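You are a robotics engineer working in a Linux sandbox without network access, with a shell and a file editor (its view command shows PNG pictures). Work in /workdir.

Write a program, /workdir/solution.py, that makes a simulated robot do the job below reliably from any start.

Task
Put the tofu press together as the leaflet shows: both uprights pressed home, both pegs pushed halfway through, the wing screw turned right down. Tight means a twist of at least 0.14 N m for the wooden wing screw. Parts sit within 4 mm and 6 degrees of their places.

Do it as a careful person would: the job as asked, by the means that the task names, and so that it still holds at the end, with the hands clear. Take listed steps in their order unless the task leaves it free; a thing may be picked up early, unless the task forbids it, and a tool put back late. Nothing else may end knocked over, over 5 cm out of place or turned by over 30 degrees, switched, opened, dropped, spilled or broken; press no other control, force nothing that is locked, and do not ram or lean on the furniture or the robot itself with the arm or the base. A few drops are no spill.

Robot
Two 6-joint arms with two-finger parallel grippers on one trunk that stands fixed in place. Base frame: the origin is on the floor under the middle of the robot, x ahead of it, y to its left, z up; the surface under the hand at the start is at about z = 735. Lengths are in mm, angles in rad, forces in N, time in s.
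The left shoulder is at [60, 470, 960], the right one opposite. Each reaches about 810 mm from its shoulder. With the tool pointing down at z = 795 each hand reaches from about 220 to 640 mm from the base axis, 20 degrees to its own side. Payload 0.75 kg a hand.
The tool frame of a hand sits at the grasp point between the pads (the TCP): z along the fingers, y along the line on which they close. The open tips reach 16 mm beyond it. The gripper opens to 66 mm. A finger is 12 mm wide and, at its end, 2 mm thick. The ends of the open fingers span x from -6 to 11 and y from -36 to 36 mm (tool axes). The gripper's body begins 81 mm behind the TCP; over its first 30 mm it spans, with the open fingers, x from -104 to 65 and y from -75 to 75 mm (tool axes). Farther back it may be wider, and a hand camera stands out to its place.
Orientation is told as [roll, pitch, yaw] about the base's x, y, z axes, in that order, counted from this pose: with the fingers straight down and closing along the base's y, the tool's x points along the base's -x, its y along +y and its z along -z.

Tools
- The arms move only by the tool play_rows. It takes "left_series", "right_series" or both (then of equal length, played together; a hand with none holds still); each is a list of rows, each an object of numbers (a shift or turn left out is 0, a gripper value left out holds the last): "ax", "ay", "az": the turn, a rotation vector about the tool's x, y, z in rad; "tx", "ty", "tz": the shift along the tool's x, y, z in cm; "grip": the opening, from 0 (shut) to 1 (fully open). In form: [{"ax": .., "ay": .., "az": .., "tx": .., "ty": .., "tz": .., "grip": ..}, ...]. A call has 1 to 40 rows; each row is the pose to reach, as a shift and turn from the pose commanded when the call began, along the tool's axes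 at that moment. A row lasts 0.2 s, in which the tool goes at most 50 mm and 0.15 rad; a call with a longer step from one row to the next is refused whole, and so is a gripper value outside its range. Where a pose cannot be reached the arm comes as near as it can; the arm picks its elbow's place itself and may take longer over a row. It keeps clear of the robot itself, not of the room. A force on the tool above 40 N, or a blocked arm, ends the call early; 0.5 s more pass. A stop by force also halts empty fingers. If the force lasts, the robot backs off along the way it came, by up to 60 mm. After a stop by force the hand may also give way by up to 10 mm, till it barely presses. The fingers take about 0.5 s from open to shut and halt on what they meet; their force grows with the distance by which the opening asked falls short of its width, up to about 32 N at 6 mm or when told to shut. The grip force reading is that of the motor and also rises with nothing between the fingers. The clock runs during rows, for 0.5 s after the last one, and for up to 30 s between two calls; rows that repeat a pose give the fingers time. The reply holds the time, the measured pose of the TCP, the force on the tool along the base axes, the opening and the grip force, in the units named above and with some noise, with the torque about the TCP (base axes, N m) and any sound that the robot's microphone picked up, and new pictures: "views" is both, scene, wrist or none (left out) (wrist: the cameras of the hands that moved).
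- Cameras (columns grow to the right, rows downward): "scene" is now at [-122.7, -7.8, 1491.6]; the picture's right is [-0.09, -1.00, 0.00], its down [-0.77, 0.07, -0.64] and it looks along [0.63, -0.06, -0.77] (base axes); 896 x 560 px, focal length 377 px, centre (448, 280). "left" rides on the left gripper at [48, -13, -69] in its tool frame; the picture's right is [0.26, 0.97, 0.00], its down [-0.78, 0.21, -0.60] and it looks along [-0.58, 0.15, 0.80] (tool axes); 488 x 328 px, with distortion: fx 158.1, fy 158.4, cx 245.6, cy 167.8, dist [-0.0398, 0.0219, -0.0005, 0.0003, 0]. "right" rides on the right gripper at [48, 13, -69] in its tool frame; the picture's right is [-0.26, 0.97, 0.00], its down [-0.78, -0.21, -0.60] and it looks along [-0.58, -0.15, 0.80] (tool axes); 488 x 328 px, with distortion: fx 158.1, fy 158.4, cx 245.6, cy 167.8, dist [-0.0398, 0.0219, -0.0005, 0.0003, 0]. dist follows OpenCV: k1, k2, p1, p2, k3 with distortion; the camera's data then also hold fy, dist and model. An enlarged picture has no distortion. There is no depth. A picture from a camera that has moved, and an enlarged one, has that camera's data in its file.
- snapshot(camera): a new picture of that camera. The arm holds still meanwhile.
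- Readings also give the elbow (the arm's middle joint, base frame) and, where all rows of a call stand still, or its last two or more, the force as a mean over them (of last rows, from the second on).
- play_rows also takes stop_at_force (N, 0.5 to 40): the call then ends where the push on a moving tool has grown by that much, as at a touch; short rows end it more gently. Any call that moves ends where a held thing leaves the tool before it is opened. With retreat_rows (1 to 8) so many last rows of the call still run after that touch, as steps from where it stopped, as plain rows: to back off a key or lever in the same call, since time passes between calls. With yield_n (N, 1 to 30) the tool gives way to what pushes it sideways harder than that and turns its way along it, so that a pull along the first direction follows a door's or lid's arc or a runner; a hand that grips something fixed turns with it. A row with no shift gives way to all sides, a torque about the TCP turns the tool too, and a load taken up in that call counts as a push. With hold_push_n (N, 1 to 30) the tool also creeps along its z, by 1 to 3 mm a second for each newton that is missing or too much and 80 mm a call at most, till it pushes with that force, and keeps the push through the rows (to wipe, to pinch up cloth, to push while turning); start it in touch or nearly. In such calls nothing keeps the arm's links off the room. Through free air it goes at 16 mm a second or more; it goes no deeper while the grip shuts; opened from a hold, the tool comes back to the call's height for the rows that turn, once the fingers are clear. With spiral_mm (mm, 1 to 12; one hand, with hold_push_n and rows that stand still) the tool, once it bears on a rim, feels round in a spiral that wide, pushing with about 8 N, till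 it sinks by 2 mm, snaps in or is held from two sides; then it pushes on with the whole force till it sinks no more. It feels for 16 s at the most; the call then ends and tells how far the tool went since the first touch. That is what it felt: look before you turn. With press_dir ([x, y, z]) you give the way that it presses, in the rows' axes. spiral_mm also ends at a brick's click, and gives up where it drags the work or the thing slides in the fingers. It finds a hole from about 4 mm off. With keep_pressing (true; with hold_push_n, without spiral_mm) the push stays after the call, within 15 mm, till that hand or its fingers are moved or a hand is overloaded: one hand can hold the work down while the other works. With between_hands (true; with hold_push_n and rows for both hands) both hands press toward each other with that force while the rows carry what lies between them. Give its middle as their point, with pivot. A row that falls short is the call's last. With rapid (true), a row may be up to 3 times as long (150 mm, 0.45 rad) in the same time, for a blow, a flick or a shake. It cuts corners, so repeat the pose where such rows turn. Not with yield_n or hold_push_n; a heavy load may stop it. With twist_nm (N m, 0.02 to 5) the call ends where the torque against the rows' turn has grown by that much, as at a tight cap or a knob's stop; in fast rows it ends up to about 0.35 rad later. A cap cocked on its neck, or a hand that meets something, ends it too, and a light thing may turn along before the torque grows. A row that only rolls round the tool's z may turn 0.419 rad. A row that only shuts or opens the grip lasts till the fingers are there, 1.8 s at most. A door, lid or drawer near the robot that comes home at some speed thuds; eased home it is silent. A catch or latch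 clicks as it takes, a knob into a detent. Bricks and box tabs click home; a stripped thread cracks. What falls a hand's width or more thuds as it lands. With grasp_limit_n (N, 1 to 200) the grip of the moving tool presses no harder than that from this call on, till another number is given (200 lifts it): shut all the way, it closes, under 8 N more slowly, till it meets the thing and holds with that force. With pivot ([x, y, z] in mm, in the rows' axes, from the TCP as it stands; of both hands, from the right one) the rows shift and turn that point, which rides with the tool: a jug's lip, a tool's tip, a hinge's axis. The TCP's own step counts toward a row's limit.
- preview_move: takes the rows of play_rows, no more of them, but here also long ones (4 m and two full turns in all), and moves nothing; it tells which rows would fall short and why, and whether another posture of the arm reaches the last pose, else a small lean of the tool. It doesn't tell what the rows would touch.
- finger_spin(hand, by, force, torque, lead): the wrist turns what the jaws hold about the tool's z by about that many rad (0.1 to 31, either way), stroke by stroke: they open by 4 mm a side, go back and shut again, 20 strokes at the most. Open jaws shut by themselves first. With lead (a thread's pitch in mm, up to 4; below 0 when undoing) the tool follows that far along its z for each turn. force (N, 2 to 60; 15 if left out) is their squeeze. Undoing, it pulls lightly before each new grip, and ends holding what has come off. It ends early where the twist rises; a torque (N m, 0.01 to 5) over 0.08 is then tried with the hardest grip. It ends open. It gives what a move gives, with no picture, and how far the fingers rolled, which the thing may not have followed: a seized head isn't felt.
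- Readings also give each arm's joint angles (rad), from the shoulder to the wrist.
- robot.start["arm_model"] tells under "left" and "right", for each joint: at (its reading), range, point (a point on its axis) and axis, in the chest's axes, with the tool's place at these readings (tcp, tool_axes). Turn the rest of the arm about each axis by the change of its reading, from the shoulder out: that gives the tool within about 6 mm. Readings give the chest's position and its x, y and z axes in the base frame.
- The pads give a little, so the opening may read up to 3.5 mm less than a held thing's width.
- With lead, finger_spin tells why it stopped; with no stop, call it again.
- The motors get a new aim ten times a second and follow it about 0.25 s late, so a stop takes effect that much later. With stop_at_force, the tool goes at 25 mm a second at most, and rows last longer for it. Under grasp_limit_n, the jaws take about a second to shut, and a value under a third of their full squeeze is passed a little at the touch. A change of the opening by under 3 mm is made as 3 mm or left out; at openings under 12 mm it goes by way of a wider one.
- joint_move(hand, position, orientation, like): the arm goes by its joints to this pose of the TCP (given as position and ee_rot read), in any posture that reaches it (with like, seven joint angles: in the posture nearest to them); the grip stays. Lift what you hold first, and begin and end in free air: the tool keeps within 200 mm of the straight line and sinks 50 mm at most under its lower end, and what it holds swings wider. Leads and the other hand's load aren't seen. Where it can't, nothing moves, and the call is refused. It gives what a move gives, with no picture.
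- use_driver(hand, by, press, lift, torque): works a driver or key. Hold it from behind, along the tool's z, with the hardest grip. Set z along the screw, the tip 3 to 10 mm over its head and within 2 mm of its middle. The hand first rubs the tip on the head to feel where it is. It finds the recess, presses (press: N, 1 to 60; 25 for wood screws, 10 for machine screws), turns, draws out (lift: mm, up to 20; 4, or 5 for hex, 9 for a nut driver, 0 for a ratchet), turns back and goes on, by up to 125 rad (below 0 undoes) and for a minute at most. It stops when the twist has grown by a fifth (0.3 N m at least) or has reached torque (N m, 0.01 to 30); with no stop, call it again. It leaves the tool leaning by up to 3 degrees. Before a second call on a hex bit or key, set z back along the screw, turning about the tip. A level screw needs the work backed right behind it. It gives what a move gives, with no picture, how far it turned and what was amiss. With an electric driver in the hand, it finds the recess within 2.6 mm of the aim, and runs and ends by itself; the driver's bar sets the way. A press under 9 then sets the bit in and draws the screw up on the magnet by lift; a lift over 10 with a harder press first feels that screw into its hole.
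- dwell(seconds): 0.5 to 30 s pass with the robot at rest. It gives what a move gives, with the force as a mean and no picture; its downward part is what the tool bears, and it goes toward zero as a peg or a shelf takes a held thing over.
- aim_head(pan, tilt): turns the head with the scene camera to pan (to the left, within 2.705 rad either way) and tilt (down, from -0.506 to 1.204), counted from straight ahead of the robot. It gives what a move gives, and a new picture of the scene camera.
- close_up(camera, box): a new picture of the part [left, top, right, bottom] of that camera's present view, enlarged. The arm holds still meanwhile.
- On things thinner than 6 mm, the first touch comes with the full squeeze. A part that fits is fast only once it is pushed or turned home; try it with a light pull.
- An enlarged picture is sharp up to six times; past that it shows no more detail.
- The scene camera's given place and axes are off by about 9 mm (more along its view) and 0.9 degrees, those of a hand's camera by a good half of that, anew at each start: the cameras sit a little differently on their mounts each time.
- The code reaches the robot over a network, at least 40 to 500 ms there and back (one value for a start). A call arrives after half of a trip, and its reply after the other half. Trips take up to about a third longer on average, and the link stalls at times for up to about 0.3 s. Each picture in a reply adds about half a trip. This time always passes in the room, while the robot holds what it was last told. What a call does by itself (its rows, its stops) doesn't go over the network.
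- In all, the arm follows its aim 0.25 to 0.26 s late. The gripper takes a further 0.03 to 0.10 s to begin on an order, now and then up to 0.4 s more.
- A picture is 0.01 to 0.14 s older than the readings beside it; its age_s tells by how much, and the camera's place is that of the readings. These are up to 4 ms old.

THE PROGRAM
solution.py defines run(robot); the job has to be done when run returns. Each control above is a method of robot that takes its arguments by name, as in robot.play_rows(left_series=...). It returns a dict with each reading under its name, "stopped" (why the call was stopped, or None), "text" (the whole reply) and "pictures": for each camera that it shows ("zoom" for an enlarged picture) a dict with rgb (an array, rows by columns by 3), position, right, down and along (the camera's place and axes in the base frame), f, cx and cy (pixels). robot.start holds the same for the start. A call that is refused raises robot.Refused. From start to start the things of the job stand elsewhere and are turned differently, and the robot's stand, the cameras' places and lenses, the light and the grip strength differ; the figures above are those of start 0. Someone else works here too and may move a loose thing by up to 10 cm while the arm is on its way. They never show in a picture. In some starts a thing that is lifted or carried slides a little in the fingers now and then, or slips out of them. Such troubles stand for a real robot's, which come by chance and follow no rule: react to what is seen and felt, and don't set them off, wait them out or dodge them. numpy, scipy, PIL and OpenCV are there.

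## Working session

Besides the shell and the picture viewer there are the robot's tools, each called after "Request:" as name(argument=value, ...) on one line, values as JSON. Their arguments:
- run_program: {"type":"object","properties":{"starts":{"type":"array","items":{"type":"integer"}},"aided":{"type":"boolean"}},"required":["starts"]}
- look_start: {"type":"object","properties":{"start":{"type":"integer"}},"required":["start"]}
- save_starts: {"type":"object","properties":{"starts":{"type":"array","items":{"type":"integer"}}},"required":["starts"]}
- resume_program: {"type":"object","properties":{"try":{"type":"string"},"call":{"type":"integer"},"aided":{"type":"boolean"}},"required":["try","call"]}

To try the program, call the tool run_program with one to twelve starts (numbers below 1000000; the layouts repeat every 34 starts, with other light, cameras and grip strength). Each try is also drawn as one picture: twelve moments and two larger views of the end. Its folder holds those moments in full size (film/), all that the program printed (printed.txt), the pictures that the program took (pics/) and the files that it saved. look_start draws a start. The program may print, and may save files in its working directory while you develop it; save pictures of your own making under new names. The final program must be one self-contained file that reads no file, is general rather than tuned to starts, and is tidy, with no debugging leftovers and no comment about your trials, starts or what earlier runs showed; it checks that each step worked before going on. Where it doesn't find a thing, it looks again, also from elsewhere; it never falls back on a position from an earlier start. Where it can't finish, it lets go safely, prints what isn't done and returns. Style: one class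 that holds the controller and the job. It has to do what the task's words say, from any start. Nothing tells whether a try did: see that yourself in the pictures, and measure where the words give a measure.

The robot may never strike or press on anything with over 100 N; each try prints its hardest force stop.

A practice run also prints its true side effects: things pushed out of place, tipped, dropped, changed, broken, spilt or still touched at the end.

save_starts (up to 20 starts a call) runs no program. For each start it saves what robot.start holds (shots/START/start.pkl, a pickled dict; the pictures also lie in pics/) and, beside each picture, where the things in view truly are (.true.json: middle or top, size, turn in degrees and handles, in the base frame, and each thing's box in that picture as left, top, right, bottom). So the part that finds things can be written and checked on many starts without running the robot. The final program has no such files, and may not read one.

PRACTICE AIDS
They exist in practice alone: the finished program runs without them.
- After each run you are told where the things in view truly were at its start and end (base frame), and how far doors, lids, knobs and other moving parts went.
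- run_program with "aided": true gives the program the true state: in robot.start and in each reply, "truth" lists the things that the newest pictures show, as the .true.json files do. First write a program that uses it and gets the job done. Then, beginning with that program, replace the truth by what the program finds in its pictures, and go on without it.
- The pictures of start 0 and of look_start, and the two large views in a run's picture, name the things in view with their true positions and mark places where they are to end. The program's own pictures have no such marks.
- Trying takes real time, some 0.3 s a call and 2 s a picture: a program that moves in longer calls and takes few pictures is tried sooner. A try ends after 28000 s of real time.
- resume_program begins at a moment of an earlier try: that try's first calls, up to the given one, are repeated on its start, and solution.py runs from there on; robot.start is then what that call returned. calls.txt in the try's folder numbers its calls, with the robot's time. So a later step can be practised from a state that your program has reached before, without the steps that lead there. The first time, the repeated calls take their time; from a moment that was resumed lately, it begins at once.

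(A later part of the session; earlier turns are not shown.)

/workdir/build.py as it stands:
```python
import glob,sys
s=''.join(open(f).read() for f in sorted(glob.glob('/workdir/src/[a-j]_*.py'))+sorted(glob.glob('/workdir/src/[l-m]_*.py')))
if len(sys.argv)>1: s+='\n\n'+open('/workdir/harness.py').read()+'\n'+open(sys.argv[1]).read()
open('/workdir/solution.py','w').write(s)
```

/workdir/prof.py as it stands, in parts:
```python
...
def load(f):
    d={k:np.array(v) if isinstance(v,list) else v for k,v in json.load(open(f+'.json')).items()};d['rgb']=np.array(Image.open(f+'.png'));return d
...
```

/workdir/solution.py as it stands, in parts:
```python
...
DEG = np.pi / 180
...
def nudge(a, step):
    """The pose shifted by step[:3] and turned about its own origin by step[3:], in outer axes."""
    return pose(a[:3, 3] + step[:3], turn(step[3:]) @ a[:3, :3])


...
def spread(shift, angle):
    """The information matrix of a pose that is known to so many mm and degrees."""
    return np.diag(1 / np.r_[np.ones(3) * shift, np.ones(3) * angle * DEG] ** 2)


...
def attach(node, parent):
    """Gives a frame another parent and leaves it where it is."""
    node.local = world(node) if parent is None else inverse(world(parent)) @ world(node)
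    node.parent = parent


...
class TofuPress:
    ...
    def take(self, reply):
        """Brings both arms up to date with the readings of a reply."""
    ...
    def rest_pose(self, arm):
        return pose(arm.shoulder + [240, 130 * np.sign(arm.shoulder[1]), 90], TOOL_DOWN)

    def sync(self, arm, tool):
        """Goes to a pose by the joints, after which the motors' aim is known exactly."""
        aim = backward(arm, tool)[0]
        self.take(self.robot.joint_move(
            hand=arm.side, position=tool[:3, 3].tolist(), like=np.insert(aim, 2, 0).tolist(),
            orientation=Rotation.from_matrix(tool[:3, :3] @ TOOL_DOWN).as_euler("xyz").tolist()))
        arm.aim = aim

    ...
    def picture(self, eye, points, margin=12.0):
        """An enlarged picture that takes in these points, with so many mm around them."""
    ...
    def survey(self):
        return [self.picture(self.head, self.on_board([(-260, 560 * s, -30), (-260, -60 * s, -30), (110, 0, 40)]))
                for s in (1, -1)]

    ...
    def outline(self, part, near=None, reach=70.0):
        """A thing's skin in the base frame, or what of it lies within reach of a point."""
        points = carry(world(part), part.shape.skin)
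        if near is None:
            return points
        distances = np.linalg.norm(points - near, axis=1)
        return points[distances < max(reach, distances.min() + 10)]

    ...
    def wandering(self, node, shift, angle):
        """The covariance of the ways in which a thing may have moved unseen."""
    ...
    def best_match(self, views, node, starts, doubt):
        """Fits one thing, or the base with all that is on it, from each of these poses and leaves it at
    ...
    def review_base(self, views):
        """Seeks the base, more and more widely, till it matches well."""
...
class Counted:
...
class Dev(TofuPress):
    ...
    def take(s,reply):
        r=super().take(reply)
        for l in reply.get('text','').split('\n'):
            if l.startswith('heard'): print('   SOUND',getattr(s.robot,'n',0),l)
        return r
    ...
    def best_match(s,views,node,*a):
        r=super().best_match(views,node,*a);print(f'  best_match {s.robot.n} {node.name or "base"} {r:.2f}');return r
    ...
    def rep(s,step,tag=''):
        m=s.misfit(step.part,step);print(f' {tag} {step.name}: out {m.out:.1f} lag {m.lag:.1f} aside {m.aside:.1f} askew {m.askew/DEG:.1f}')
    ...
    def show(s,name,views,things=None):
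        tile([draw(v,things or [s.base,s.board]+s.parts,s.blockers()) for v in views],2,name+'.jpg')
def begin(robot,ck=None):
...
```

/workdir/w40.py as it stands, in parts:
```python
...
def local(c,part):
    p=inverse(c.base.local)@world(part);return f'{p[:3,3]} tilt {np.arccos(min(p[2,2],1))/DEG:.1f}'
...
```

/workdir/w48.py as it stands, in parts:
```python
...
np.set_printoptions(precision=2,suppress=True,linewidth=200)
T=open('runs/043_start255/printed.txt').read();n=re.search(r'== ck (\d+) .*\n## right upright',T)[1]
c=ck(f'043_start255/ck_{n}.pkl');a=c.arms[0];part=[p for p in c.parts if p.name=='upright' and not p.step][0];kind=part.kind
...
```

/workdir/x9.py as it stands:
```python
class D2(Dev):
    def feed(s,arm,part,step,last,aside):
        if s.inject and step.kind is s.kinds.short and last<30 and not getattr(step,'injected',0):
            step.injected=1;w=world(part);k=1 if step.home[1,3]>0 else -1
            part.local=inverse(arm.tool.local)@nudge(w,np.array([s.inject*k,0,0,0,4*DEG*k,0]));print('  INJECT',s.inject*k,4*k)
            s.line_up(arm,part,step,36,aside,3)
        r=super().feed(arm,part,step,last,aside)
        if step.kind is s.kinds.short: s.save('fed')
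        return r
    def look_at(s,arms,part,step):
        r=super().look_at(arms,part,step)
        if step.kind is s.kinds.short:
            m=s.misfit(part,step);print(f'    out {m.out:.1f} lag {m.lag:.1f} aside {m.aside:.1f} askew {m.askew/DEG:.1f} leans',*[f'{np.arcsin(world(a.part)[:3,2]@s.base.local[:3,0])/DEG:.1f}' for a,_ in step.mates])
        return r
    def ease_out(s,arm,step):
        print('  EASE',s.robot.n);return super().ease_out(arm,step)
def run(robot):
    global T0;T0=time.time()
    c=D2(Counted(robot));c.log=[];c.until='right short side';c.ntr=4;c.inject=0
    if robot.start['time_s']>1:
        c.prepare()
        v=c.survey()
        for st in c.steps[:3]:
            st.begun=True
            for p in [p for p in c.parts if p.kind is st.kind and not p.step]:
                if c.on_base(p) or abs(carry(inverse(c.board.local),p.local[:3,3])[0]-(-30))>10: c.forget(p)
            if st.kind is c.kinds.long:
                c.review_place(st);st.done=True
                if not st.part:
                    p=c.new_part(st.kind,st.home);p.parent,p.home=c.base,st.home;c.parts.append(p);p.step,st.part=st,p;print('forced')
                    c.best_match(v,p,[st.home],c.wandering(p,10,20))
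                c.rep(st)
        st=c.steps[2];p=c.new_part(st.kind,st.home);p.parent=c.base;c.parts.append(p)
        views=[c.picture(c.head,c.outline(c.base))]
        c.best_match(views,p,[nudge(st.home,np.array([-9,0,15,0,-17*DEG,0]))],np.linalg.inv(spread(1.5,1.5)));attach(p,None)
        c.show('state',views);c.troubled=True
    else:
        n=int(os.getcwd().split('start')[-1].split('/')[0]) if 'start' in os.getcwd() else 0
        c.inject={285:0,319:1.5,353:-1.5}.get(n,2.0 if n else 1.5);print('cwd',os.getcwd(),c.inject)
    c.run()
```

Request:
run_program(starts=[285,319,353,279])

```text
start 285: the program ran to its end; ended at 426 s after 234 calls; force stops 0; side effects: none; picture: runs/049_start285/film.png
truly, at the start (base frame, mm): long mould side middle [625.0, 220.0, 780.0], turned -90.0 degrees; short mould side middle [510.0, 220.0, 777.0], turned -90.0 degrees; locking peg middle [385.0, -280.0, 761.0], turned -90.0 degrees; long mould side middle [570.0, 220.0, 780.0], turned -90.0 degrees; short mould side middle [455.0, 220.0, 777.0], turned -90.0 degrees; locking peg middle [385.0, -335.0, 761.0], turned -90.0 degrees; pressing plate middle [500.0, -354.0, 766.0], turned 84.0 degrees; pressure block middle [488.0, -511.0, 775.0], turned -115.0 degrees; press beam middle [608.0, -444.0, 759.0], turned -98.0 degrees; press upright middle [460.0, 372.0, 760.0], turned 80.0 degrees; press upright middle [306.0, 252.0, 754.0], turned 179.0 degrees; wooden wing screw middle [426.0, -496.0, 762.0], turned 87.0 degrees; tofu press board middle [490.0, -80.0, 753.0], turned -90.0 degrees; tofu press base middle [540.0, -80.0, 759.0], turned -90.0 degrees
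truly, at the end (base frame, mm): long mould side middle [489.0, -81.0, 798.0], turned -90.0 degrees; short mould side middle [539.0, -145.0, 801.0], turned 180.0 degrees; locking peg middle [385.0, -280.0, 761.0], turned -90.0 degrees; long mould side middle [589.0, -81.0, 798.0], turned -90.0 degrees; short mould side middle [539.0, -15.0, 801.0], turned 0.0 degrees; locking peg middle [385.0, -335.0, 761.0], turned -90.0 degrees; pressing plate middle [500.0, -354.0, 766.0], turned 84.0 degrees; pressure block middle [488.0, -511.0, 775.0], turned -115.0 degrees; press beam middle [608.0, -444.0, 759.0], turned -98.0 degrees; press upright middle [460.0, 372.0, 760.0], turned 80.0 degrees; press upright middle [306.0, 252.0, 754.0], turned 179.0 degrees; wooden wing screw middle [426.0, -496.0, 762.0], turned 87.0 degrees; tofu press base middle [540.0, -80.0, 759.0], turned -90.0 degrees; tofu press board middle [490.0, -80.0, 753.0], turned -90.0 degrees; tofu press leaflet middle [780.0, -72.0, 868.0], turned -89.0 degrees; six-dot tile middle [308.0, 610.0, 740.0], turned -1.0 degrees
74 all 0.92 base 0.99 0.0/0.0 | tool 0.1/0.1 | short side 0.2/0.1 0.91
  grasp 177 left w10.0 gap 9.0 F33.3 tilt 40
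  look 180 all 0.91 base 0.99 0.0/0.0 | tool 0.4/0.0 | short side 0.8/0.4 0.88
  meet cost 8.5 w10.0 pad [  0.   0. -18.] at [410.8 -22.  872.5] (0.3s)
  look 186 all 0.83 base 0.92 0.0/0.0 | tool 1.3/0.6 | tool 1.0/0.5 | short side 0.5/0.3 0.82
  look 191 all 0.81 base 0.91 0.0/0.0 | tool 0.1/0.1 | tool 0.2/0.1 | short side 0.2/0.2 0.76
  settle 195 x4 True tol 1.0 miss 1.3
  grasp 196 right w10.0 gap 9.0 F33.7 tilt 17
== ck 201 fetched t=375.1 real=453
  look 205 all 0.90 base 0.99 0.0/0.0 | tool 1.1/0.6 | long side 0.4/0.3 0.89 | long side 0.1/0.1 0.90 | short side 1.5/1.2 0.77
    out 79.6 lag 80.1 aside 0.9 askew 1.0 leans -0.5 -0.2
  settle 207 x2 False tol 0.5 miss 1.9
  look 209 all 0.91 base 0.99 0.0/0.0 | tool 0.2/0.2 | long side 0.1/0.1 0.89 | long side 0.1/0.0 0.91 | short side 0.3/0.2 0.82
    out 65.5 lag 66.0 aside 1.4 askew 0.4 leans -0.5 -0.1
  feed 213 62.8/0.1 58.9/0.8 54.3/0.2 49.9/1.6 F [3.4 1.8 3.5]
== ck 213 fed t=399.3 real=479
  look 215 all 0.91 base 0.98 0.1/0.0 | tool 0.3/0.1 | long side 0.1/0.2 0.88 | long side 0.2/0.1 0.93 | short side 0.2/0.5 0.83
    out 49.7 lag 50.2 aside 1.4 askew 0.5 leans -0.3 -0.2
  feed 221 49.7/1.4 39.6/2.6 32.9/2.7 29.4/1.0 27.2/1.3 24.0/0.8 21.4/0.3 F [2.2 1.5 4. ]
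== ck 221 fed t=409.8 real=496
  look 223 all 0.92 base 0.98 0.1/0.0 | tool 0.1/0.1 | long side 1.0/2.1 0.89 | long side 0.9/1.9 0.96 | short side 0.2/0.2 0.90
    out 21.2 lag 21.4 aside 1.8 askew 0.2 leans -2.4 -2.0
  feed 228 21.2/1.8 12.6/2.2 4.5/2.5 4.2/2.6 3.1/2.6 0.5/2.6 F [ 1.1 -0.1  3.4]
== ck 228 fed t=419.0 real=515
  look 230 all 0.87 base 0.98 0.1/0.0 | tool 0.4/0.1 | long side 0.8/0.4 0.87 | long side 0.4/0.4 0.96 | short side 0.1/0.3 0.90
    out 0.7 lag 1.4 aside 2.4 askew 0.6 leans -2.2 -2.4
 held right short side: out 0.7 lag 1.4 aside 2.4 askew 0.6
  look 234 all 0.78 base 0.80 0.3/0.0 | tool 1.2/0.2 | short side 1.5/1.0 0.80 | long side 0.4/0.4 0.80 | long side 0.5/0.4 0.84
    out -0.1 lag 1.3 aside 0.5 askew 1.3 leans -1.8 -2.0
 DONE right short side: out -0.1 lag 1.3 aside 0.5 askew 1.3
== ck 234  t=425.5 real=526
 END far long side: out -0.1 lag 0.5 aside 1.4 askew 1.8
 END near long side: out -0.9 lag -0.5 aside 0.6 askew 2.0
 END left short side: out -0.6 lag -0.2 aside 1.1 askew 0.8
 END right short side: out -0.1 lag 1.3 aside 0.5 askew 1.3
base [545.8 -89.9 771. ] 0.0 t=425.5 calls 234 real=526

start 319: the program ran to its end; ended at 396 s after 239 calls; force stops 0; side effects: none; picture: runs/049_start319/film.png
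truly, at the start (base frame, mm): long mould side middle [625.0, 220.0, 780.0], turned -90.0 degrees; short mould side middle [510.0, 220.0, 777.0], turned -90.0 degrees; locking peg middle [385.0, -280.0, 761.0], turned -90.0 degrees; long mould side middle [570.0, 220.0, 780.0], turned -90.0 degrees; short mould side middle [455.0, 220.0, 777.0], turned -90.0 degrees; locking peg middle [385.0, -335.0, 761.0], turned -90.0 degrees; pressing plate middle [500.0, -354.0, 766.0], turned 84.0 degrees; pressure block middle [488.0, -511.0, 775.0], turned -115.0 degrees; press beam middle [608.0, -444.0, 759.0], turned -98.0 degrees; press upright middle [460.0, 372.0, 760.0], turned 80.0 degrees; press upright middle [306.0, 252.0, 754.0], turned 179.0 degrees; wooden wing screw middle [426.0, -496.0, 762.0], turned 87.0 degrees; tofu press board middle [490.0, -80.0, 753.0], turned -90.0 degrees; tofu press base middle [540.0, -80.0, 759.0], turned -90.0 degrees; tofu press leaflet middle [780.0, -72.0, 868.0], turned -89.0 degrees
truly, at the end (base frame, mm): long mould side middle [490.0, -80.0, 798.0], turned -90.0 degrees; short mould side middle [541.0, -145.0, 801.0], turned -180.0 degrees; locking peg middle [385.0, -280.0, 761.0], turned -90.0 degrees; long mould side middle [590.0, -80.0, 798.0], turned -90.0 degrees; short mould side middle [539.0, -15.0, 801.0], turned 1.0 degrees; locking peg middle [385.0, -335.0, 761.0], turned -90.0 degrees; pressing plate middle [500.0, -354.0, 766.0], turned 84.0 degrees; pressure block middle [488.0, -511.0, 775.0], turned -115.0 degrees; press beam middle [608.0, -444.0, 759.0], turned -98.0 degrees; press upright middle [460.0, 372.0, 760.0], turned 80.0 degrees; press upright middle [306.0, 252.0, 754.0], turned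 179.0 degrees; wooden wing screw middle [426.0, -496.0, 762.0], turned 87.0 degrees; tofu press base middle [540.0, -80.0, 759.0], turned -90.0 degrees; tofu press board middle [490.0, -80.0, 753.0], turned -90.0 degrees; tofu press leaflet middle [780.0, -72.0, 868.0], turned -89.0 degrees; six-dot tile middle [308.0, 610.0, 740.0], turned -1.0 degrees
ool 0.1/0.0 | short side 0.1/0.0 0.91
  grasp 181 left w10.0 gap 9.0 F23.5 tilt 40
  look 184 all 0.88 base 0.49 0.0/0.0 | tool 0.1/0.1 | short side 0.8/0.8 0.86
  meet cost 8.5 w10.0 pad [  0.   0. -18.] at [410.8 -22.  872.5] (0.3s)
  look 190 all 0.81 base 0.91 0.1/0.1 | tool 0.3/0.3 | tool 0.9/0.2 | short side 0.3/0.7 0.80
  settle 192 x2 False tol 2.0 miss 3.2
  look 195 all 0.80 base 0.90 0.1/0.0 | tool 0.2/0.1 | tool 0.1/0.0 | short side 0.1/0.1 0.76
  grasp 198 right w10.0 gap 9.0 F24.2 tilt 17
== ck 203 fetched t=345.5 real=421
  look 207 all 0.87 base 0.98 0.1/0.0 | tool 1.2/0.1 | long side 0.4/0.4 0.91 | long side 0.1/0.1 0.93 | short side 0.2/0.9 0.86
    out 84.0 lag 84.7 aside 2.2 askew 1.0 leans -0.5 -0.4
  settle 209 x2 False tol 0.5 miss 1.9
  look 211 all 0.88 base 0.98 0.0/0.0 | tool 0.2/0.1 | long side 0.2/0.1 0.91 | long side 0.0/0.0 0.95 | short side 0.1/0.0 0.86
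    out 65.8 lag 66.0 aside 1.5 askew 0.2 leans -0.5 -0.3
  settle 215 x4 True tol 0.5 miss 0.7
  feed 219 63.1/0.6 60.4/0.5 57.2/0.7 55.0/0.7 53.1/1.1 F [1.  1.5 3.6]
== ck 219 fed t=373.3 real=451
  look 221 all 0.86 base 0.98 0.1/0.0 | tool 0.4/0.1 | long side 0.1/0.1 0.91 | long side 0.1/0.1 0.96 | short side 0.1/0.3 0.87
    out 52.9 lag 53.4 aside 1.1 askew 0.5 leans -0.4 -0.3
  INJECT -1.5 -4
  feed 227 37.3/0.5 32.5/0.7 30.2/0.3 27.0/0.5 23.3/0.9 F [1.8 1.2 4.9]
== ck 227 fed t=383.1 real=467
  look 229 all 0.87 base 0.96 0.2/0.0 | tool 0.1/0.1 | long side 0.5/0.8 0.89 | long side 0.2/0.3 0.98 | short side 0.4/1.2 0.88
    out 23.3 lag 24.7 aside 0.2 askew 1.3 leans -1.2 -0.6
  feed 233 23.3/0.2 11.6/0.8 2.5/0.7 1.6/0.3 0.3/0.6 F [0.2 0.  6.7]
== ck 233 fed t=389.8 real=480
  look 235 all 0.88 base 0.97 0.1/0.0 | tool 0.2/0.0 | long side 0.9/1.7 0.92 | long side 0.7/0.9 0.97 | short side 0.8/1.2 0.91
    out 0.2 lag 1.7 aside 0.4 askew 1.3 leans 0.4 0.2
 held right short side: out 0.2 lag 1.7 aside 0.4 askew 1.3
  look 239 all 0.90 base 0.96 0.2/0.0 | tool 0.4/0.1 | short side 1.2/0.5 0.87 | long side 0.1/0.2 0.95 | long side 0.4/0.3 0.95
    out -0.6 lag 0.4 aside 0.4 askew 0.9 leans 0.3 0.1
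 DONE right short side: out -0.6 lag 0.4 aside 0.4 askew 0.9
== ck 239  t=395.3 real=488
 END far long side: out -0.9 lag -0.7 aside 0.4 askew 0.4
 END near long side: out -0.7 lag -0.7 aside 0.5 askew 0.3
 END left short side: out -0.5 lag 0.9 aside 0.8 askew 1.3
 END right short side: out -0.6 lag 0.4 aside 0.4 askew 0.9
base [545.7 -78.1 771. ] -0.2 t=395.3 calls 239 real=488

start 353: the program ran to its end; ended at 609 s after 321 calls; force stops 0; side effects: none; picture: runs/049_start353/film.png
truly, at the start (base frame, mm): long mould side middle [625.0, 220.0, 780.0], turned -90.0 degrees; short mould side middle [510.0, 220.0, 777.0], turned -90.0 degrees; locking peg middle [385.0, -280.0, 761.0], turned -90.0 degrees; long mould side middle [570.0, 220.0, 780.0], turned -90.0 degrees; short mould side middle [455.0, 220.0, 777.0], turned -90.0 degrees; locking peg middle [385.0, -335.0, 761.0], turned -90.0 degrees; pressing plate middle [500.0, -354.0, 766.0], turned 84.0 degrees; pressure block middle [488.0, -511.0, 775.0], turned -115.0 degrees; press beam middle [608.0, -444.0, 759.0], turned -98.0 degrees; press upright middle [460.0, 372.0, 760.0], turned 80.0 degrees; press upright middle [306.0, 252.0, 754.0], turned 179.0 degrees; wooden wing screw middle [426.0, -496.0, 762.0], turned 87.0 degrees; tofu press board middle [490.0, -80.0, 753.0], turned -90.0 degrees; tofu press base middle [540.0, -80.0, 759.0], turned -90.0 degrees; four-bamboo tile middle [430.0, 610.0, 740.0], turned -1.0 degrees; four-dot tile middle [400.0, 610.0, 740.0], turned -1.0 degrees
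truly, at the end (base frame, mm): long mould side middle [490.0, -81.0, 798.0], turned -90.0 degrees; short mould side middle [539.0, -146.0, 801.0], turned 0.0 degrees; locking peg middle [385.0, -280.0, 761.0], turned -90.0 degrees; long mould side middle [590.0, -81.0, 798.0], turned -90.0 degrees; short mould side middle [540.0, -16.0, 801.0], turned 0.0 degrees; locking peg middle [385.0, -335.0, 761.0], turned -90.0 degrees; pressing plate middle [500.0, -354.0, 766.0], turned 84.0 degrees; pressure block middle [488.0, -511.0, 775.0], turned -115.0 degrees; press beam middle [608.0, -444.0, 759.0], turned -98.0 degrees; press upright middle [460.0, 372.0, 760.0], turned 80.0 degrees; press upright middle [306.0, 252.0, 754.0], turned 180.0 degrees; wooden wing screw middle [426.0, -496.0, 762.0], turned 87.0 degrees; tofu press base middle [541.0, -81.0, 759.0], turned -90.0 degrees; tofu press board middle [490.0, -80.0, 753.0], turned -90.0 degrees; tofu press leaflet middle [780.0, -72.0, 868.0], turned -89.0 degrees; six-dot tile middle [308.0, 610.0, 740.0], turned -1.0 degrees
32.6 tilt 0
  look 266 all 0.91 base 0.99 0.0/0.0 | tool 0.5/0.2 | short side 0.9/0.8 0.87
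  meet cost 8.1 w10.0 pad [  0.   0. -18.] at [379.7  21.1 853.8] (0.3s)
  look 271 all 0.89 base 0.97 0.0/0.0 | tool 1.1/0.4 | tool 1.1/0.1 | short side 1.7/2.8 0.87
  look 276 all 0.89 base 0.98 0.1/0.0 | tool 0.3/0.0 | tool 0.5/0.1 | short side 0.0/0.5 0.87
  settle 279 x3 True tol 1.0 miss 1.3
  grasp 280 right w10.0 gap 8.8 F33.4 tilt 26
== ck 284 fetched t=555.1 real=655
  look 287 all 0.89 base 0.97 0.1/0.0 | tool 0.8/0.1 | long side 0.3/0.1 0.92 | long side 0.0/0.0 0.93 | short side 0.4/0.6 0.88
    out 78.7 lag 78.9 aside 2.2 askew 0.2 leans -0.2 -0.2
  settle 289 x2 False tol 0.5 miss 3.7
  look 291 all 0.89 base 0.97 0.2/0.0 | tool 1.0/0.2 | long side 0.1/0.0 0.93 | long side 0.1/0.0 0.94 | short side 0.2/0.1 0.88
    out 63.5 lag 64.1 aside 2.7 askew 0.6 leans -0.2 -0.2
  settle 294 x3 True tol 0.5 miss 1.5
  feed 299 61.7/0.3 58.1/2.3 55.8/1.5 55.0/0.5 54.0/0.2 52.5/0.7 F [-6.5 -5.1  1.2]
== ck 299 fed t=578.8 real=684
  look 301 all 0.86 base 0.96 0.3/0.0 | tool 1.1/0.1 | long side 0.7/0.5 0.87 | long side 0.1/0.0 0.97 | short side 0.6/0.7 0.91
    out 51.4 lag 51.9 aside 1.2 askew 0.7 leans 0.1 -0.2
  INJECT 1.5 -4
  settle 304 x3 False tol 0.5 miss 1.5
  feed 310 35.6/1.0 31.2/0.5 30.3/1.8 28.6/1.4 27.8/1.5 27.5/1.5 20.2/1.0 F [3.3 1.9 3.8]
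== ck 310 fed t=595.0 real=708
  look 312 all 0.84 base 0.95 0.1/0.0 | tool 0.5/0.1 | long side 0.3/0.8 0.90 | long side 0.7/0.7 0.96 | short side 0.3/0.8 0.91
    out 20.1 lag 20.7 aside 0.5 askew 0.7 leans -0.6 -0.8
  feed 315 20.1/0.5 6.3/1.2 0.8/1.1 -1.1/0.9 F [-1.3 -1.7  6.4]
== ck 315 fed t=601.5 real=721
  look 317 all 0.84 base 0.97 0.2/0.0 | tool 0.4/0.1 | long side 0.7/0.9 0.90 | long side 0.9/1.4 0.96 | short side 0.4/0.5 0.90
    out -0.5 lag -0.3 aside 1.1 askew 0.4 leans -1.5 -2.3
 held right short side: out -0.5 lag -0.3 aside 1.1 askew 0.4
  look 321 all 0.80 base 0.91 0.2/0.0 | tool 0.5/0.3 | short side 0.6/0.8 0.83 | long side 0.2/0.4 0.88 | long side 0.4/0.3 0.82
    out -0.7 lag -0.1 aside 0.6 askew 1.1 leans -1.1 -1.9
 DONE right short side: out -0.7 lag -0.1 aside 0.6 askew 1.1
== ck 321  t=608.2 real=731
 END far long side: out -0.9 lag -0.5 aside 0.4 askew 1.1
 END near long side: out -1.0 lag -0.6 aside 0.3 askew 1.9
 END left short side: out -0.2 lag 0.0 aside 2.1 askew 0.9
 END right short side: out -0.7 lag -0.1 aside 0.6 askew 1.1
base [545.4 -77.8 771. ] 0.2 t=608.2 calls 321 real=731

start 279: the program ran to its end; ended at 539 s after 257 calls; force stops 0; side effects: none; picture: runs/049_start279/film.png
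truly, at the start (base frame, mm): long mould side middle [675.0, 270.0, 780.0], turned -90.0 degrees; short mould side middle [560.0, 270.0, 777.0], turned -90.0 degrees; locking peg middle [435.0, -230.0, 761.0], turned -90.0 degrees; long mould side middle [620.0, 270.0, 780.0], turned -90.0 degrees; short mould side middle [505.0, 270.0, 777.0], turned -90.0 degrees; locking peg middle [435.0, -285.0, 761.0], turned -90.0 degrees; pressing plate middle [564.0, -246.0, 766.0], turned 103.0 degrees; pressure block middle [503.0, -542.0, 757.0], turned 177.0 degrees; press beam middle [668.0, -335.0, 759.0], turned -90.0 degrees; press upright middle [419.0, 421.0, 760.0], turned 90.0 degrees; press upright middle [374.0, 207.0, 760.0], turned 166.0 degrees; wooden wing screw middle [590.0, -386.0, 762.0], turned 90.0 degrees; tofu press board middle [540.0, -30.0, 753.0], turned -90.0 degrees; tofu press base middle [590.0, -30.0, 759.0], turned -90.0 degrees; one-bamboo tile middle [420.0, 660.0, 740.0], turned 0.0 degrees; five-dot tile middle [389.0, 660.0, 740.0], turned 0.0 degrees
truly, at the end (base frame, mm): long mould side middle [541.0, -30.0, 798.0], turned -90.0 degrees; short mould side middle [590.0, -96.0, 801.0], turned 179.0 degrees; locking peg middle [435.0, -230.0, 761.0], turned -90.0 degrees; long mould side middle [641.0, -31.0, 798.0], turned -90.0 degrees; short mould side middle [591.0, 34.0, 801.0], turned 0.0 degrees; locking peg middle [435.0, -285.0, 761.0], turned -90.0 degrees; pressing plate middle [564.0, -246.0, 766.0], turned 103.0 degrees; pressure block middle [503.0, -542.0, 757.0], turned 177.0 degrees; press beam middle [668.0, -335.0, 759.0], turned -90.0 degrees; press upright middle [419.0, 422.0, 760.0], turned 90.0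 degrees; press upright middle [374.0, 207.0, 760.0], turned 167.0 degrees; wooden wing screw middle [590.0, -386.0, 762.0], turned 90.0 degrees; tofu press base middle [590.0, -30.0, 759.0], turned -90.0 degrees; tofu press board middle [540.0, -30.0, 753.0], turned -90.0 degrees; tofu press leaflet middle [849.0, -48.0, 868.0], turned -90.0 degrees; nine-dot tile middle [298.0, 660.0, 740.0], turned 0.0 degrees
516
  look 208 all 0.89 base 0.90 0.1/0.0 | tool 0.5/0.2 | long side 0.3/0.1 0.96 | long side 0.2/0.2 0.90 | short side 0.9/0.4 0.93
    out 80.5 lag 80.8 aside 2.8 askew 0.7 leans -0.2 0.0
  settle 210 x2 False tol 0.5 miss 1.6
  look 212 all 0.90 base 0.91 0.0/0.0 | tool 0.3/0.0 | long side 0.1/0.1 0.96 | long side 0.1/0.1 0.92 | short side 0.0/0.0 0.90
    out 65.5 lag 65.8 aside 0.3 askew 0.3 leans -0.2 -0.0
  settle 217 x5 True tol 0.5 miss 0.6
  feed 221 63.1/0.5 61.0/0.0 57.4/0.3 54.8/0.8 52.7/0.6 F [1.8 2.2 3.7]
== ck 221 fed t=478.7 real=551
  look 223 all 0.91 base 0.91 0.2/0.0 | tool 0.4/0.0 | long side 0.1/0.2 0.95 | long side 0.1/0.3 0.95 | short side 0.2/0.2 0.94
    out 52.2 lag 52.2 aside 0.5 askew 0.2 leans -0.3 -0.2
  INJECT -2.0 -4
  feed 229 36.6/0.3 30.0/0.7 26.8/0.4 24.7/0.6 21.3/0.2 F [-1.2 -0.6  3.9]
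== ck 229 fed t=491.8 real=569
  look 231 all 0.88 base 0.90 0.4/0.0 | tool 0.3/0.0 | long side 0.2/0.1 0.96 | long side 0.2/0.0 0.97 | short side 1.6/5.7 0.86
    out 21.0 lag 28.4 aside 1.4 askew 5.8 leans -0.3 -0.2
  EASE 231
  look 234 all 0.90 base 0.90 0.2/0.0 | tool 0.1/0.1 | long side 0.1/0.2 0.97 | long side 0.2/0.1 0.97 | short side 2.3/1.6 0.91
    out 31.5 lag 33.0 aside 1.5 askew 1.2 leans -0.3 -0.2
  settle 241 x7 False tol 0.5 miss 1.6
  feed 246 33.3/1.3 31.5/0.7 27.9/0.3 26.4/0.7 23.8/0.8 20.9/0.6 F [-1.7 -0.4  2.1]
== ck 246 fed t=521.5 real=609
  look 248 all 0.87 base 0.85 0.2/0.0 | tool 0.5/0.1 | long side 0.3/0.1 0.97 | long side 0.1/0.1 0.95 | short side 1.1/0.2 0.92
    out 20.3 lag 20.5 aside 0.5 askew 0.5 leans -0.3 -0.1
  feed 251 20.3/0.5 11.4/1.1 2.4/0.2 0.3/0.8 F [1.8 3.3 3.4]
== ck 251 fed t=529.3 real=620
  look 253 all 0.86 base 0.80 0.4/0.0 | tool 0.1/0.0 | long side 0.2/0.2 0.96 | long side 0.1/0.1 0.97 | short side 0.8/0.8 0.87
    out 0.5 lag 0.6 aside 0.8 askew 0.5 leans -0.3 -0.2
 held right short side: out 0.5 lag 0.6 aside 0.8 askew 0.5
  look 257 all 0.87 base 0.80 0.1/0.0 | tool 0.2/0.2 | short side 1.5/0.4 0.90 | long side 0.1/0.1 0.95 | long side 0.1/0.0 0.96
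    out -0.8 lag -0.6 aside 0.7 askew 0.4 leans -0.3 -0.2
 DONE right short side: out -0.8 lag -0.6 aside 0.7 askew 0.4
== ck 257  t=537.0 real=631
 END far long side: out -0.7 lag -0.5 aside 1.7 askew 0.4
 END near long side: out -1.3 lag -1.1 aside 1.9 askew 0.3
 END left short side: out 0.4 lag 0.7 aside 2.2 askew 0.9
 END right short side: out -0.8 lag -0.6 aside 0.7 askew 0.4
base [593.9 -40.3 771. ] -0.6 t=537.0 calls 257 real=631
```

```bash
cd /workdir; for s in 285 319 353 279; do echo "--- $s"; sed -n '/## left short/,/## right short/p' runs/049_start$s/printed.txt | grep -E "plan|grasp|INJ|EASE|    out|feed|: [a-z]|TAMP|meet" | cut -c1-150; done
```

```text
--- 285
  plan short side left cost 5.0 way 0.0 direct True w10.0 pad [  0.   0. -23.] tilt 50 (0.1s)
  plan short side left cost 5.0 way 0.0 direct True w10.0 pad [  0.   0. -23.] tilt 50 (0.1s)
  grasp 134 left w10.0 gap 9.0 F33.5 tilt 50
    out 78.2 lag 78.8 aside 1.6 askew 0.7 leans -0.1 -0.3
    out 58.9 lag 59.8 aside 2.7 askew 0.8 leans -0.1 -0.3
  feed 151 63.0/0.5 58.8/0.4 53.0/1.4 F [-10.2  16.2   0.7]
    out 52.8 lag 53.2 aside 1.5 askew 0.6 leans -0.4 -0.1
  feed 157 52.8/1.5 40.6/0.8 29.8/1.5 26.9/1.0 22.2/0.7 F [-2.2  3.4  3. ]
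    out 22.0 lag 22.2 aside 0.8 askew 0.7 leans -1.3 0.1
  feed 162 22.0/0.8 10.4/0.9 1.6/0.6 -0.9/0.6 F [-10.8  16.4   5.7]
    out -0.8 lag -0.7 aside 1.3 askew 0.8 leans -0.7 -0.1
 held left short side: out -0.8 lag -0.7 aside 1.3 askew 0.8
    out -0.6 lag -0.2 aside 1.3 askew 0.5 leans -0.6 -0.2
 DONE left short side: out -0.6 lag -0.2 aside 1.3 askew 0.5
--- 319
  plan short side left cost 4.8 way 0.0 direct True w10.0 pad [  0.   0. -23.] tilt 50 (0.1s)
  plan short side left cost 4.7 way 0.0 direct True w10.0 pad [  0.   0. -23.] tilt 50 (0.1s)
  grasp 131 left w10.0 gap 9.0 F24.3 tilt 50
    out 83.2 lag 83.8 aside 2.6 askew 0.8 leans -0.2 -0.4
    out 69.8 lag 70.1 aside 1.4 askew 0.7 leans -0.3 -0.3
  feed 149 63.7/0.6 58.8/0.6 53.0/1.1 F [-4.3  7.3  2.6]
    out 53.1 lag 53.5 aside 1.1 askew 0.6 leans -1.0 -0.1
  INJECT 1.5 4
  feed 159 35.0/1.2 31.4/0.8 29.0/0.9 26.2/0.4 24.8/1.4 20.3/0.7 F [-7.4 11.8  2.7]
    out 20.0 lag 23.9 aside 0.8 askew 3.4 leans -0.9 -0.8
  feed 165 20.0/0.8 9.0/0.7 5.1/1.6 2.6/1.1 0.2/0.9 F [-8.5 15.2  4.1]
    out 0.1 lag 2.9 aside 0.9 askew 3.0 leans -0.9 -0.5
 held left short side: out 0.1 lag 2.9 aside 0.9 askew 3.0
    out -0.5 lag 0.9 aside 0.3 askew 1.3 leans -0.8 -0.4
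 DONE left short side: out -0.5 lag 0.9 aside 0.3 askew 1.3
--- 353
  plan short side left cost 4.8 way 0.0 direct True w10.0 pad [  0.   0. -23.] tilt 50 (0.1s)
  plan short side left cost 4.8 way 0.0 direct True w10.0 pad [  0.   0. -23.] tilt 50 (0.1s)
  grasp 135 left w10.0 gap 8.8 F33.3 tilt 50
    out 80.3 lag 80.9 aside 0.8 askew 1.3 leans -0.1 -0.4
    out 69.8 lag 69.9 aside 0.7 askew 0.4 leans -0.2 -0.4
  feed 155 59.2/1.2 55.2/0.9 51.5/0.1 F [-0.9  1.7  4.4]
    out 51.4 lag 51.5 aside 0.5 askew 0.4 leans -0.2 -0.1
  INJECT -1.5 4
  feed 167 35.2/0.5 33.6/1.3 32.1/1.2 32.1/0.8 32.1/0.9 31.9/1.1 31.0/1.7 30.6/1.4 F [-4.5  7.5  6.3]
    out 30.7 lag 31.8 aside 3.3 askew 0.9 leans -0.4 -2.9
  EASE 169
    out 32.3 lag 32.4 aside 1.8 askew 0.2 leans -0.5 -0.1
  feed 183 33.0/0.1 34.2/1.9 32.7/1.6 28.9/1.0 28.5/1.5 25.3/0.4 24.6/0.7 24.6/1.1 F [-11.5  16.2   4.2]
    out 24.8 lag 24.9 aside 0.2 askew 0.4 leans 0.3 1.0
  feed 193 24.8/0.2 17.5/1.6 16.1/2.4 15.6/3.6 15.1/4.0 3.1/0.2 1.7/0.1 1.0/0.1 0.9/0.9 F [-3.9  6.6  2.7]
    out 0.9 lag 2.7 aside 0.6 askew 1.6 leans -0.3 -0.2
 held left short side: out 0.9 lag 2.7 aside 0.6 askew 1.6
    out -0.2 lag 0.0 aside 1.3 askew 1.0 leans -0.3 -0.3
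 DONE left short side: out -0.2 lag 0.0 aside 1.3 askew 1.0
--- 279
  plan short side left cost 4.2 way 0.0 direct True w10.0 pad [  0.   0. -23.] tilt 50 (0.1s)
  plan short side left cost 4.0 way 0.0 direct True w10.0 pad [  0.   0. -23.] tilt 50 (0.1s)
  grasp 132 left w10.0 gap 9.0 F25.3 tilt 50
    out 72.9 lag 73.1 aside 2.8 askew 0.8 leans -0.1 -0.1
    out 65.6 lag 66.0 aside 0.7 askew 0.4 leans -0.1 -0.1
  feed 153 61.9/0.2 60.1/1.4 54.5/0.3 50.6/0.3 F [ 2.3 -2.4  2.3]
    out 50.2 lag 50.4 aside 0.8 askew 0.9 leans -0.1 0.0
  INJECT 2.0 4
  feed 163 37.0/0.5 34.2/1.3 30.4/0.4 27.2/0.5 25.5/0.6 23.0/0.6 F [-2.   2.8  3.3]
    out 21.4 lag 24.8 aside 3.9 askew 2.8 leans -0.6 -0.0
  feed 170 21.4/3.9 14.7/0.9 6.1/1.7 5.0/1.2 1.3/1.6 0.4/1.6 F [-5.7  5.6  4.7]
    out 0.5 lag 1.3 aside 2.3 askew 0.6 leans -0.1 0.4
 held left short side: out 0.5 lag 1.3 aside 2.3 askew 0.6
    out 0.4 lag 0.7 aside 2.7 askew 0.6 leans -0.2 0.1
 DONE left short side: out 0.4 lag 0.7 aside 2.7 askew 0.6
```

Request:
resume_program(try="048_start285", call=241)

```text
start 285: the program crashed; ended at 434 s after 0 calls; force stops 0; side effects: none; picture: runs/050_start285/film.png
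truly, at the start (base frame, mm): long mould side middle [625.0, 220.0, 780.0], turned -90.0 degrees; short mould side middle [510.0, 220.0, 777.0], turned -90.0 degrees; locking peg middle [385.0, -280.0, 761.0], turned -90.0 degrees; long mould side middle [570.0, 220.0, 780.0], turned -90.0 degrees; short mould side middle [455.0, 220.0, 777.0], turned -90.0 degrees; locking peg middle [385.0, -335.0, 761.0], turned -90.0 degrees; pressing plate middle [500.0, -354.0, 766.0], turned 84.0 degrees; pressure block middle [488.0, -511.0, 775.0], turned -115.0 degrees; press beam middle [608.0, -444.0, 759.0], turned -98.0 degrees; press upright middle [460.0, 372.0, 760.0], turned 80.0 degrees; press upright middle [306.0, 252.0, 754.0], turned 179.0 degrees; wooden wing screw middle [426.0, -496.0, 762.0], turned 87.0 degrees; tofu press board middle [490.0, -80.0, 753.0], turned -90.0 degrees; tofu press base middle [540.0, -80.0, 759.0], turned -90.0 degrees
truly, at the end (base frame, mm): long mould side middle [483.0, -79.0, 798.0], turned -90.0 degrees; short mould side middle [510.0, 220.0, 777.0], turned -90.0 degrees; locking peg middle [385.0, -280.0, 761.0], turned -90.0 degrees; long mould side middle [590.0, -79.0, 798.0], turned -90.0 degrees; short mould side middle [531.0, -14.0, 816.0], turned 0.0 degrees; locking peg middle [385.0, -335.0, 761.0], turned -90.0 degrees; pressing plate middle [500.0, -354.0, 766.0], turned 84.0 degrees; pressure block middle [488.0, -511.0, 775.0], turned -115.0 degrees; press beam middle [608.0, -444.0, 759.0], turned -98.0 degrees; press upright middle [460.0, 372.0, 760.0], turned 80.0 degrees; press upright middle [306.0, 252.0, 754.0], turned 180.0 degrees; wooden wing screw middle [426.0, -496.0, 762.0], turned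 87.0 degrees; six-dot tile middle [308.0, 610.0, 740.0], turned -1.0 degrees; seven-dot tile middle [278.0, 610.0, 740.0], turned 0.0 degrees; five-dot tile middle [339.0, 610.0, 740.0], turned 0.0 degrees; nine-dot tile middle [248.0, 610.0, 740.0], turned 0.0 degrees
Traceback (most recent call last):
  File "solution.py", line 2652, in run
    c=D2(Counted(robot));c.log=[];c.until='right short side';c.ntr=4;c.inject=0
  File "solution.py", line 941, in __init__
    self.arms = [self.new_arm(side, robot.start) for side in ("left", "right")]
                 ~~~~~~~~~~~~^^^^^^^^^^^^^^^^^^^
  File "solution.py", line 965, in new_arm
    arm.eye = frame(inverse(read_pose(start, side)) @ camera_pose(start["pictures"][side]), arm.tool, name=side)
                                                                  ~~~~~~~~~~~~~~~~~^^^^^^
KeyError: 'left'
```

```bash
cd /workdir && sed -n 933,975p solution.py | grep -n "start" ; python3 - <<'EOF'
s=open('/workdir/x9.py').read()
s=s.replace("    c=D2(Counted(robot));","""    R=Counted(robot)
    if robot.start['time_s']>1:
        st=dict(robot.dwell(seconds=0.5));st['pictures']={k:robot.snapshot(camera=k)['pictures'][k] for k in ('left','right','scene')}
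        st['arm_model']=robot.start.get('arm_model') or pickle.load(open(glob.glob('/workdir/shots/*/start.pkl')[0],'rb'))['arm_model'];R.start=st;print(list(robot.start))
    c=D2(R);""").replace("class D2","import glob\nclass D2")
open('/workdir/x9.py','w').write(s)
EOF
python3 build.py x9.py; ls shots | head -3; grep -n "def new_arm" -A16 solution.py; grep -n "def __init__" -A14 src/*.py | cut -d- -f3-
```

```text
9:        self.arms = [self.new_arm(side, robot.start) for side in ("left", "right")]
13:                       for name, p in robot.start["pictures"].items()}
17:        self.take(robot.start)
24:    def new_arm(self, side, start):
25:        arm = arm_geometry(start["arm_model"][side], start["chest position"])
27:        arm.q = arm.aim = np.delete(start[side + "_joint angles"], 2)
33:        arm.eye = frame(inverse(read_pose(start, side)) @ camera_pose(start["pictures"][side]), arm.tool, name=side)
0
1
10
956:    def new_arm(self, side, start):
957-        arm = arm_geometry(start["arm_model"][side], start["chest position"])
958-        arm.side, arm.held, arm.opening = side, None, FULL_OPENING
959-        arm.q = arm.aim = np.delete(start[side + "_joint angles"], 2)
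960-        arm.bias = np.zeros((2, 6))
961-        arm.error = np.zeros(15)
962-        arm.doubt = np.diag(np.r_[np.array([1.2, 1.2, 1.2, 2.2, 2.2, 2.2]) * DEG, 9, 9, 4, np.zeros(6)] ** 2)
963-        arm.doubt[9:, 9:] = self.LOCAL_DOUBT
964-        arm.tool = frame(pose(), shape=hand_shape(FULL_OPENING))
965-        arm.eye = frame(inverse(read_pose(start, side)) @ camera_pose(start["pictures"][side]), arm.tool, name=side)
966-        arm.links = [frame(pose(), shape=link_shape(48, length(arm.upper))),
967-                     frame(pose(), shape=link_shape(40, arm.fore))]
968-        return arm
969-
970-    def other(self, arm):
971-        return self.arms[arm is self.arms[0]]
972-
src/h_arm.py:10:    def __init__(self, robot):
        self.robot = robot
        self.kinds = kinds_of_part()
        self.arms = [self.new_arm(side, robot.start) for side in ("left", "right")]
        self.trunk = frame(pose(), shape=trunk_shape([arm.shoulder for arm in self.arms]))
        self.lenses = {name: Record(f=p["f"], centre=np.array([p["cx"], p["cy"]]),
                                    size=np.array(np.shape(p["rgb"])[1::-1]))
                       for name, p in robot.start["pictures"].items()}
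        self.head = self.base = self.board = self.table = None
        self.parts, self.steps, self.sounds, self.failures = [], [], [], []
        self.tight = False
        self.take(robot.start)

    # ------------------------------------------------------------ where the arms truly are
    # An arm's error is 6 joint offsets, a shift of its shoulder and a 6-fold local remainder.
```

Request:
resume_program(try="048_start285", call=241)

```text
start 285: the program crashed; ended at 483 s after 33 calls; force stops 0; side effects: none; picture: runs/051_start285/film.png
truly, at the start (base frame, mm): long mould side middle [625.0, 220.0, 780.0], turned -90.0 degrees; short mould side middle [510.0, 220.0, 777.0], turned -90.0 degrees; locking peg middle [385.0, -280.0, 761.0], turned -90.0 degrees; long mould side middle [570.0, 220.0, 780.0], turned -90.0 degrees; short mould side middle [455.0, 220.0, 777.0], turned -90.0 degrees; locking peg middle [385.0, -335.0, 761.0], turned -90.0 degrees; pressing plate middle [500.0, -354.0, 766.0], turned 84.0 degrees; pressure block middle [488.0, -511.0, 775.0], turned -115.0 degrees; press beam middle [608.0, -444.0, 759.0], turned -98.0 degrees; press upright middle [460.0, 372.0, 760.0], turned 80.0 degrees; press upright middle [306.0, 252.0, 754.0], turned 179.0 degrees; wooden wing screw middle [426.0, -496.0, 762.0], turned 87.0 degrees; tofu press board middle [490.0, -80.0, 753.0], turned -90.0 degrees; tofu press base middle [540.0, -80.0, 759.0], turned -90.0 degrees
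truly, at the end (base frame, mm): long mould side middle [483.0, -79.0, 798.0], turned -90.0 degrees; short mould side middle [510.0, 220.0, 777.0], turned -90.0 degrees; locking peg middle [385.0, -280.0, 761.0], turned -90.0 degrees; long mould side middle [590.0, -79.0, 798.0], turned -90.0 degrees; short mould side middle [531.0, -14.0, 816.0], turned 0.0 degrees; locking peg middle [385.0, -335.0, 761.0], turned -90.0 degrees; pressing plate middle [500.0, -354.0, 766.0], turned 84.0 degrees; pressure block middle [488.0, -511.0, 775.0], turned -115.0 degrees; press beam middle [608.0, -444.0, 759.0], turned -98.0 degrees; press upright middle [460.0, 372.0, 760.0], turned 80.0 degrees; press upright middle [306.0, 252.0, 754.0], turned 180.0 degrees; wooden wing screw middle [426.0, -496.0, 762.0], turned 87.0 degrees; six-dot tile middle [308.0, 610.0, 740.0], turned -1.0 degrees; seven-dot tile middle [278.0, 610.0, 740.0], turned 0.0 degrees; five-dot tile middle [339.0, 610.0, 740.0], turned 0.0 degrees; nine-dot tile middle [248.0, 610.0, 740.0], turned 0.0 degrees
['stopped', 'text', 'time_s', 'left_position', 'left_ee_rot', 'left_wrist_force', 'left_wrist_torque', 'left_finger_gap', 'left_grasp_force', 'left_joint angles', 'left_elbow', 'right_position', 'right_ee_rot', 'right_wrist_force', 'right_wrist_torque', 'right_finger_gap', 'right_grasp_force', 'right_joint angles', 'right_elbow', 'chest position', 'chest axes', 'head pan, tilt', '6.00 times; it has an f, cx and cy of its own', 'pictures', 'arm_model']
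Traceback (most recent call last):
  File "solution.py", line 2659, in run
    c.prepare()
    ~~~~~~~~~^^
  File "solution.py", line 2592, in prepare
    super().prepare();print('  base',s.base.local[:3,3],*[a.error[:6]/DEG for a in s.arms]);s.save('prepared')
    ~~~~~~~~~~~~~~~^^
  File "solution.py", line 2401, in prepare
    raise Trouble("the press's base was not found")
<run_path>.Trouble: the press's base was not found
```

```bash
cd /workdir && grep -E "== ck|^##" runs/049_start285/printed.txt | head -12 | tr '\n' ';'; python3 - <<'EOF'
import re
t=open('/workdir/runs/049_start285/printed.txt').read()
n=re.findall(r'== ck (\d+)',t[:t.index('## left short')])[-1]
s=open('/workdir/x9.py').read()
s=s[:s.index('def run(robot)')]+f'''def run(robot):
    c=begin(robot,'049_start285/ck_{n}.pkl');c.__class__=D2;c.robot.n=241;c.until='left short side';c.ntr=5;c.inject=0
    c.take(robot.start)
    for a in c.arms: a.aim=a.q;c.sync(a,c.rest_pose(a))
    c.review_base(c.survey())
    views=[c.picture(c.head,c.outline(c.base))]
    st=c.steps[2];st.begun=True
    p=min([p for p in c.parts if p.kind is st.kind],key=lambda p:p.local[0,3]);p.parent=c.base;p.local=nudge(st.home,np.array([-9,0,15,0,-17*DEG,0]))
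    near=c.steps[1].part;c.best_match(views,near,[near.local,nudge(near.local,np.array([-7,0,0,0,-13*DEG,0]))],c.wandering(near,3,6));c.rep(c.steps[1])
    c.best_match(views,p,[p.local],np.linalg.inv(spread(1.5,1.5)));attach(p,None)
    c.show('state',views);c.troubled=True
    c.run()
'''
open('/workdir/x10.py','w').write(s)
EOF
python3 build.py x10.py; tail -14 solution.py | head -3
```

```text
== ck 34 prepared t=89.5 real=122;## far long side;== ck 65 fetched t=143.4 real=190;== ck 90  t=176.6 real=231;## near long side;== ck 104 fetched t=200.0 real=254;== ck 126  t=232.4 real=293;## left short side;== ck 137 fetched t=250.5 real=310;== ck 151 fed t=276.9 real=333;== ck 157 fed t=284.5 real=346;== ck 162 fed t=290.9 real=357;    def ease_out(s,arm,step):
        print('  EASE',s.robot.n);return super().ease_out(arm,step)
def run(robot):
```

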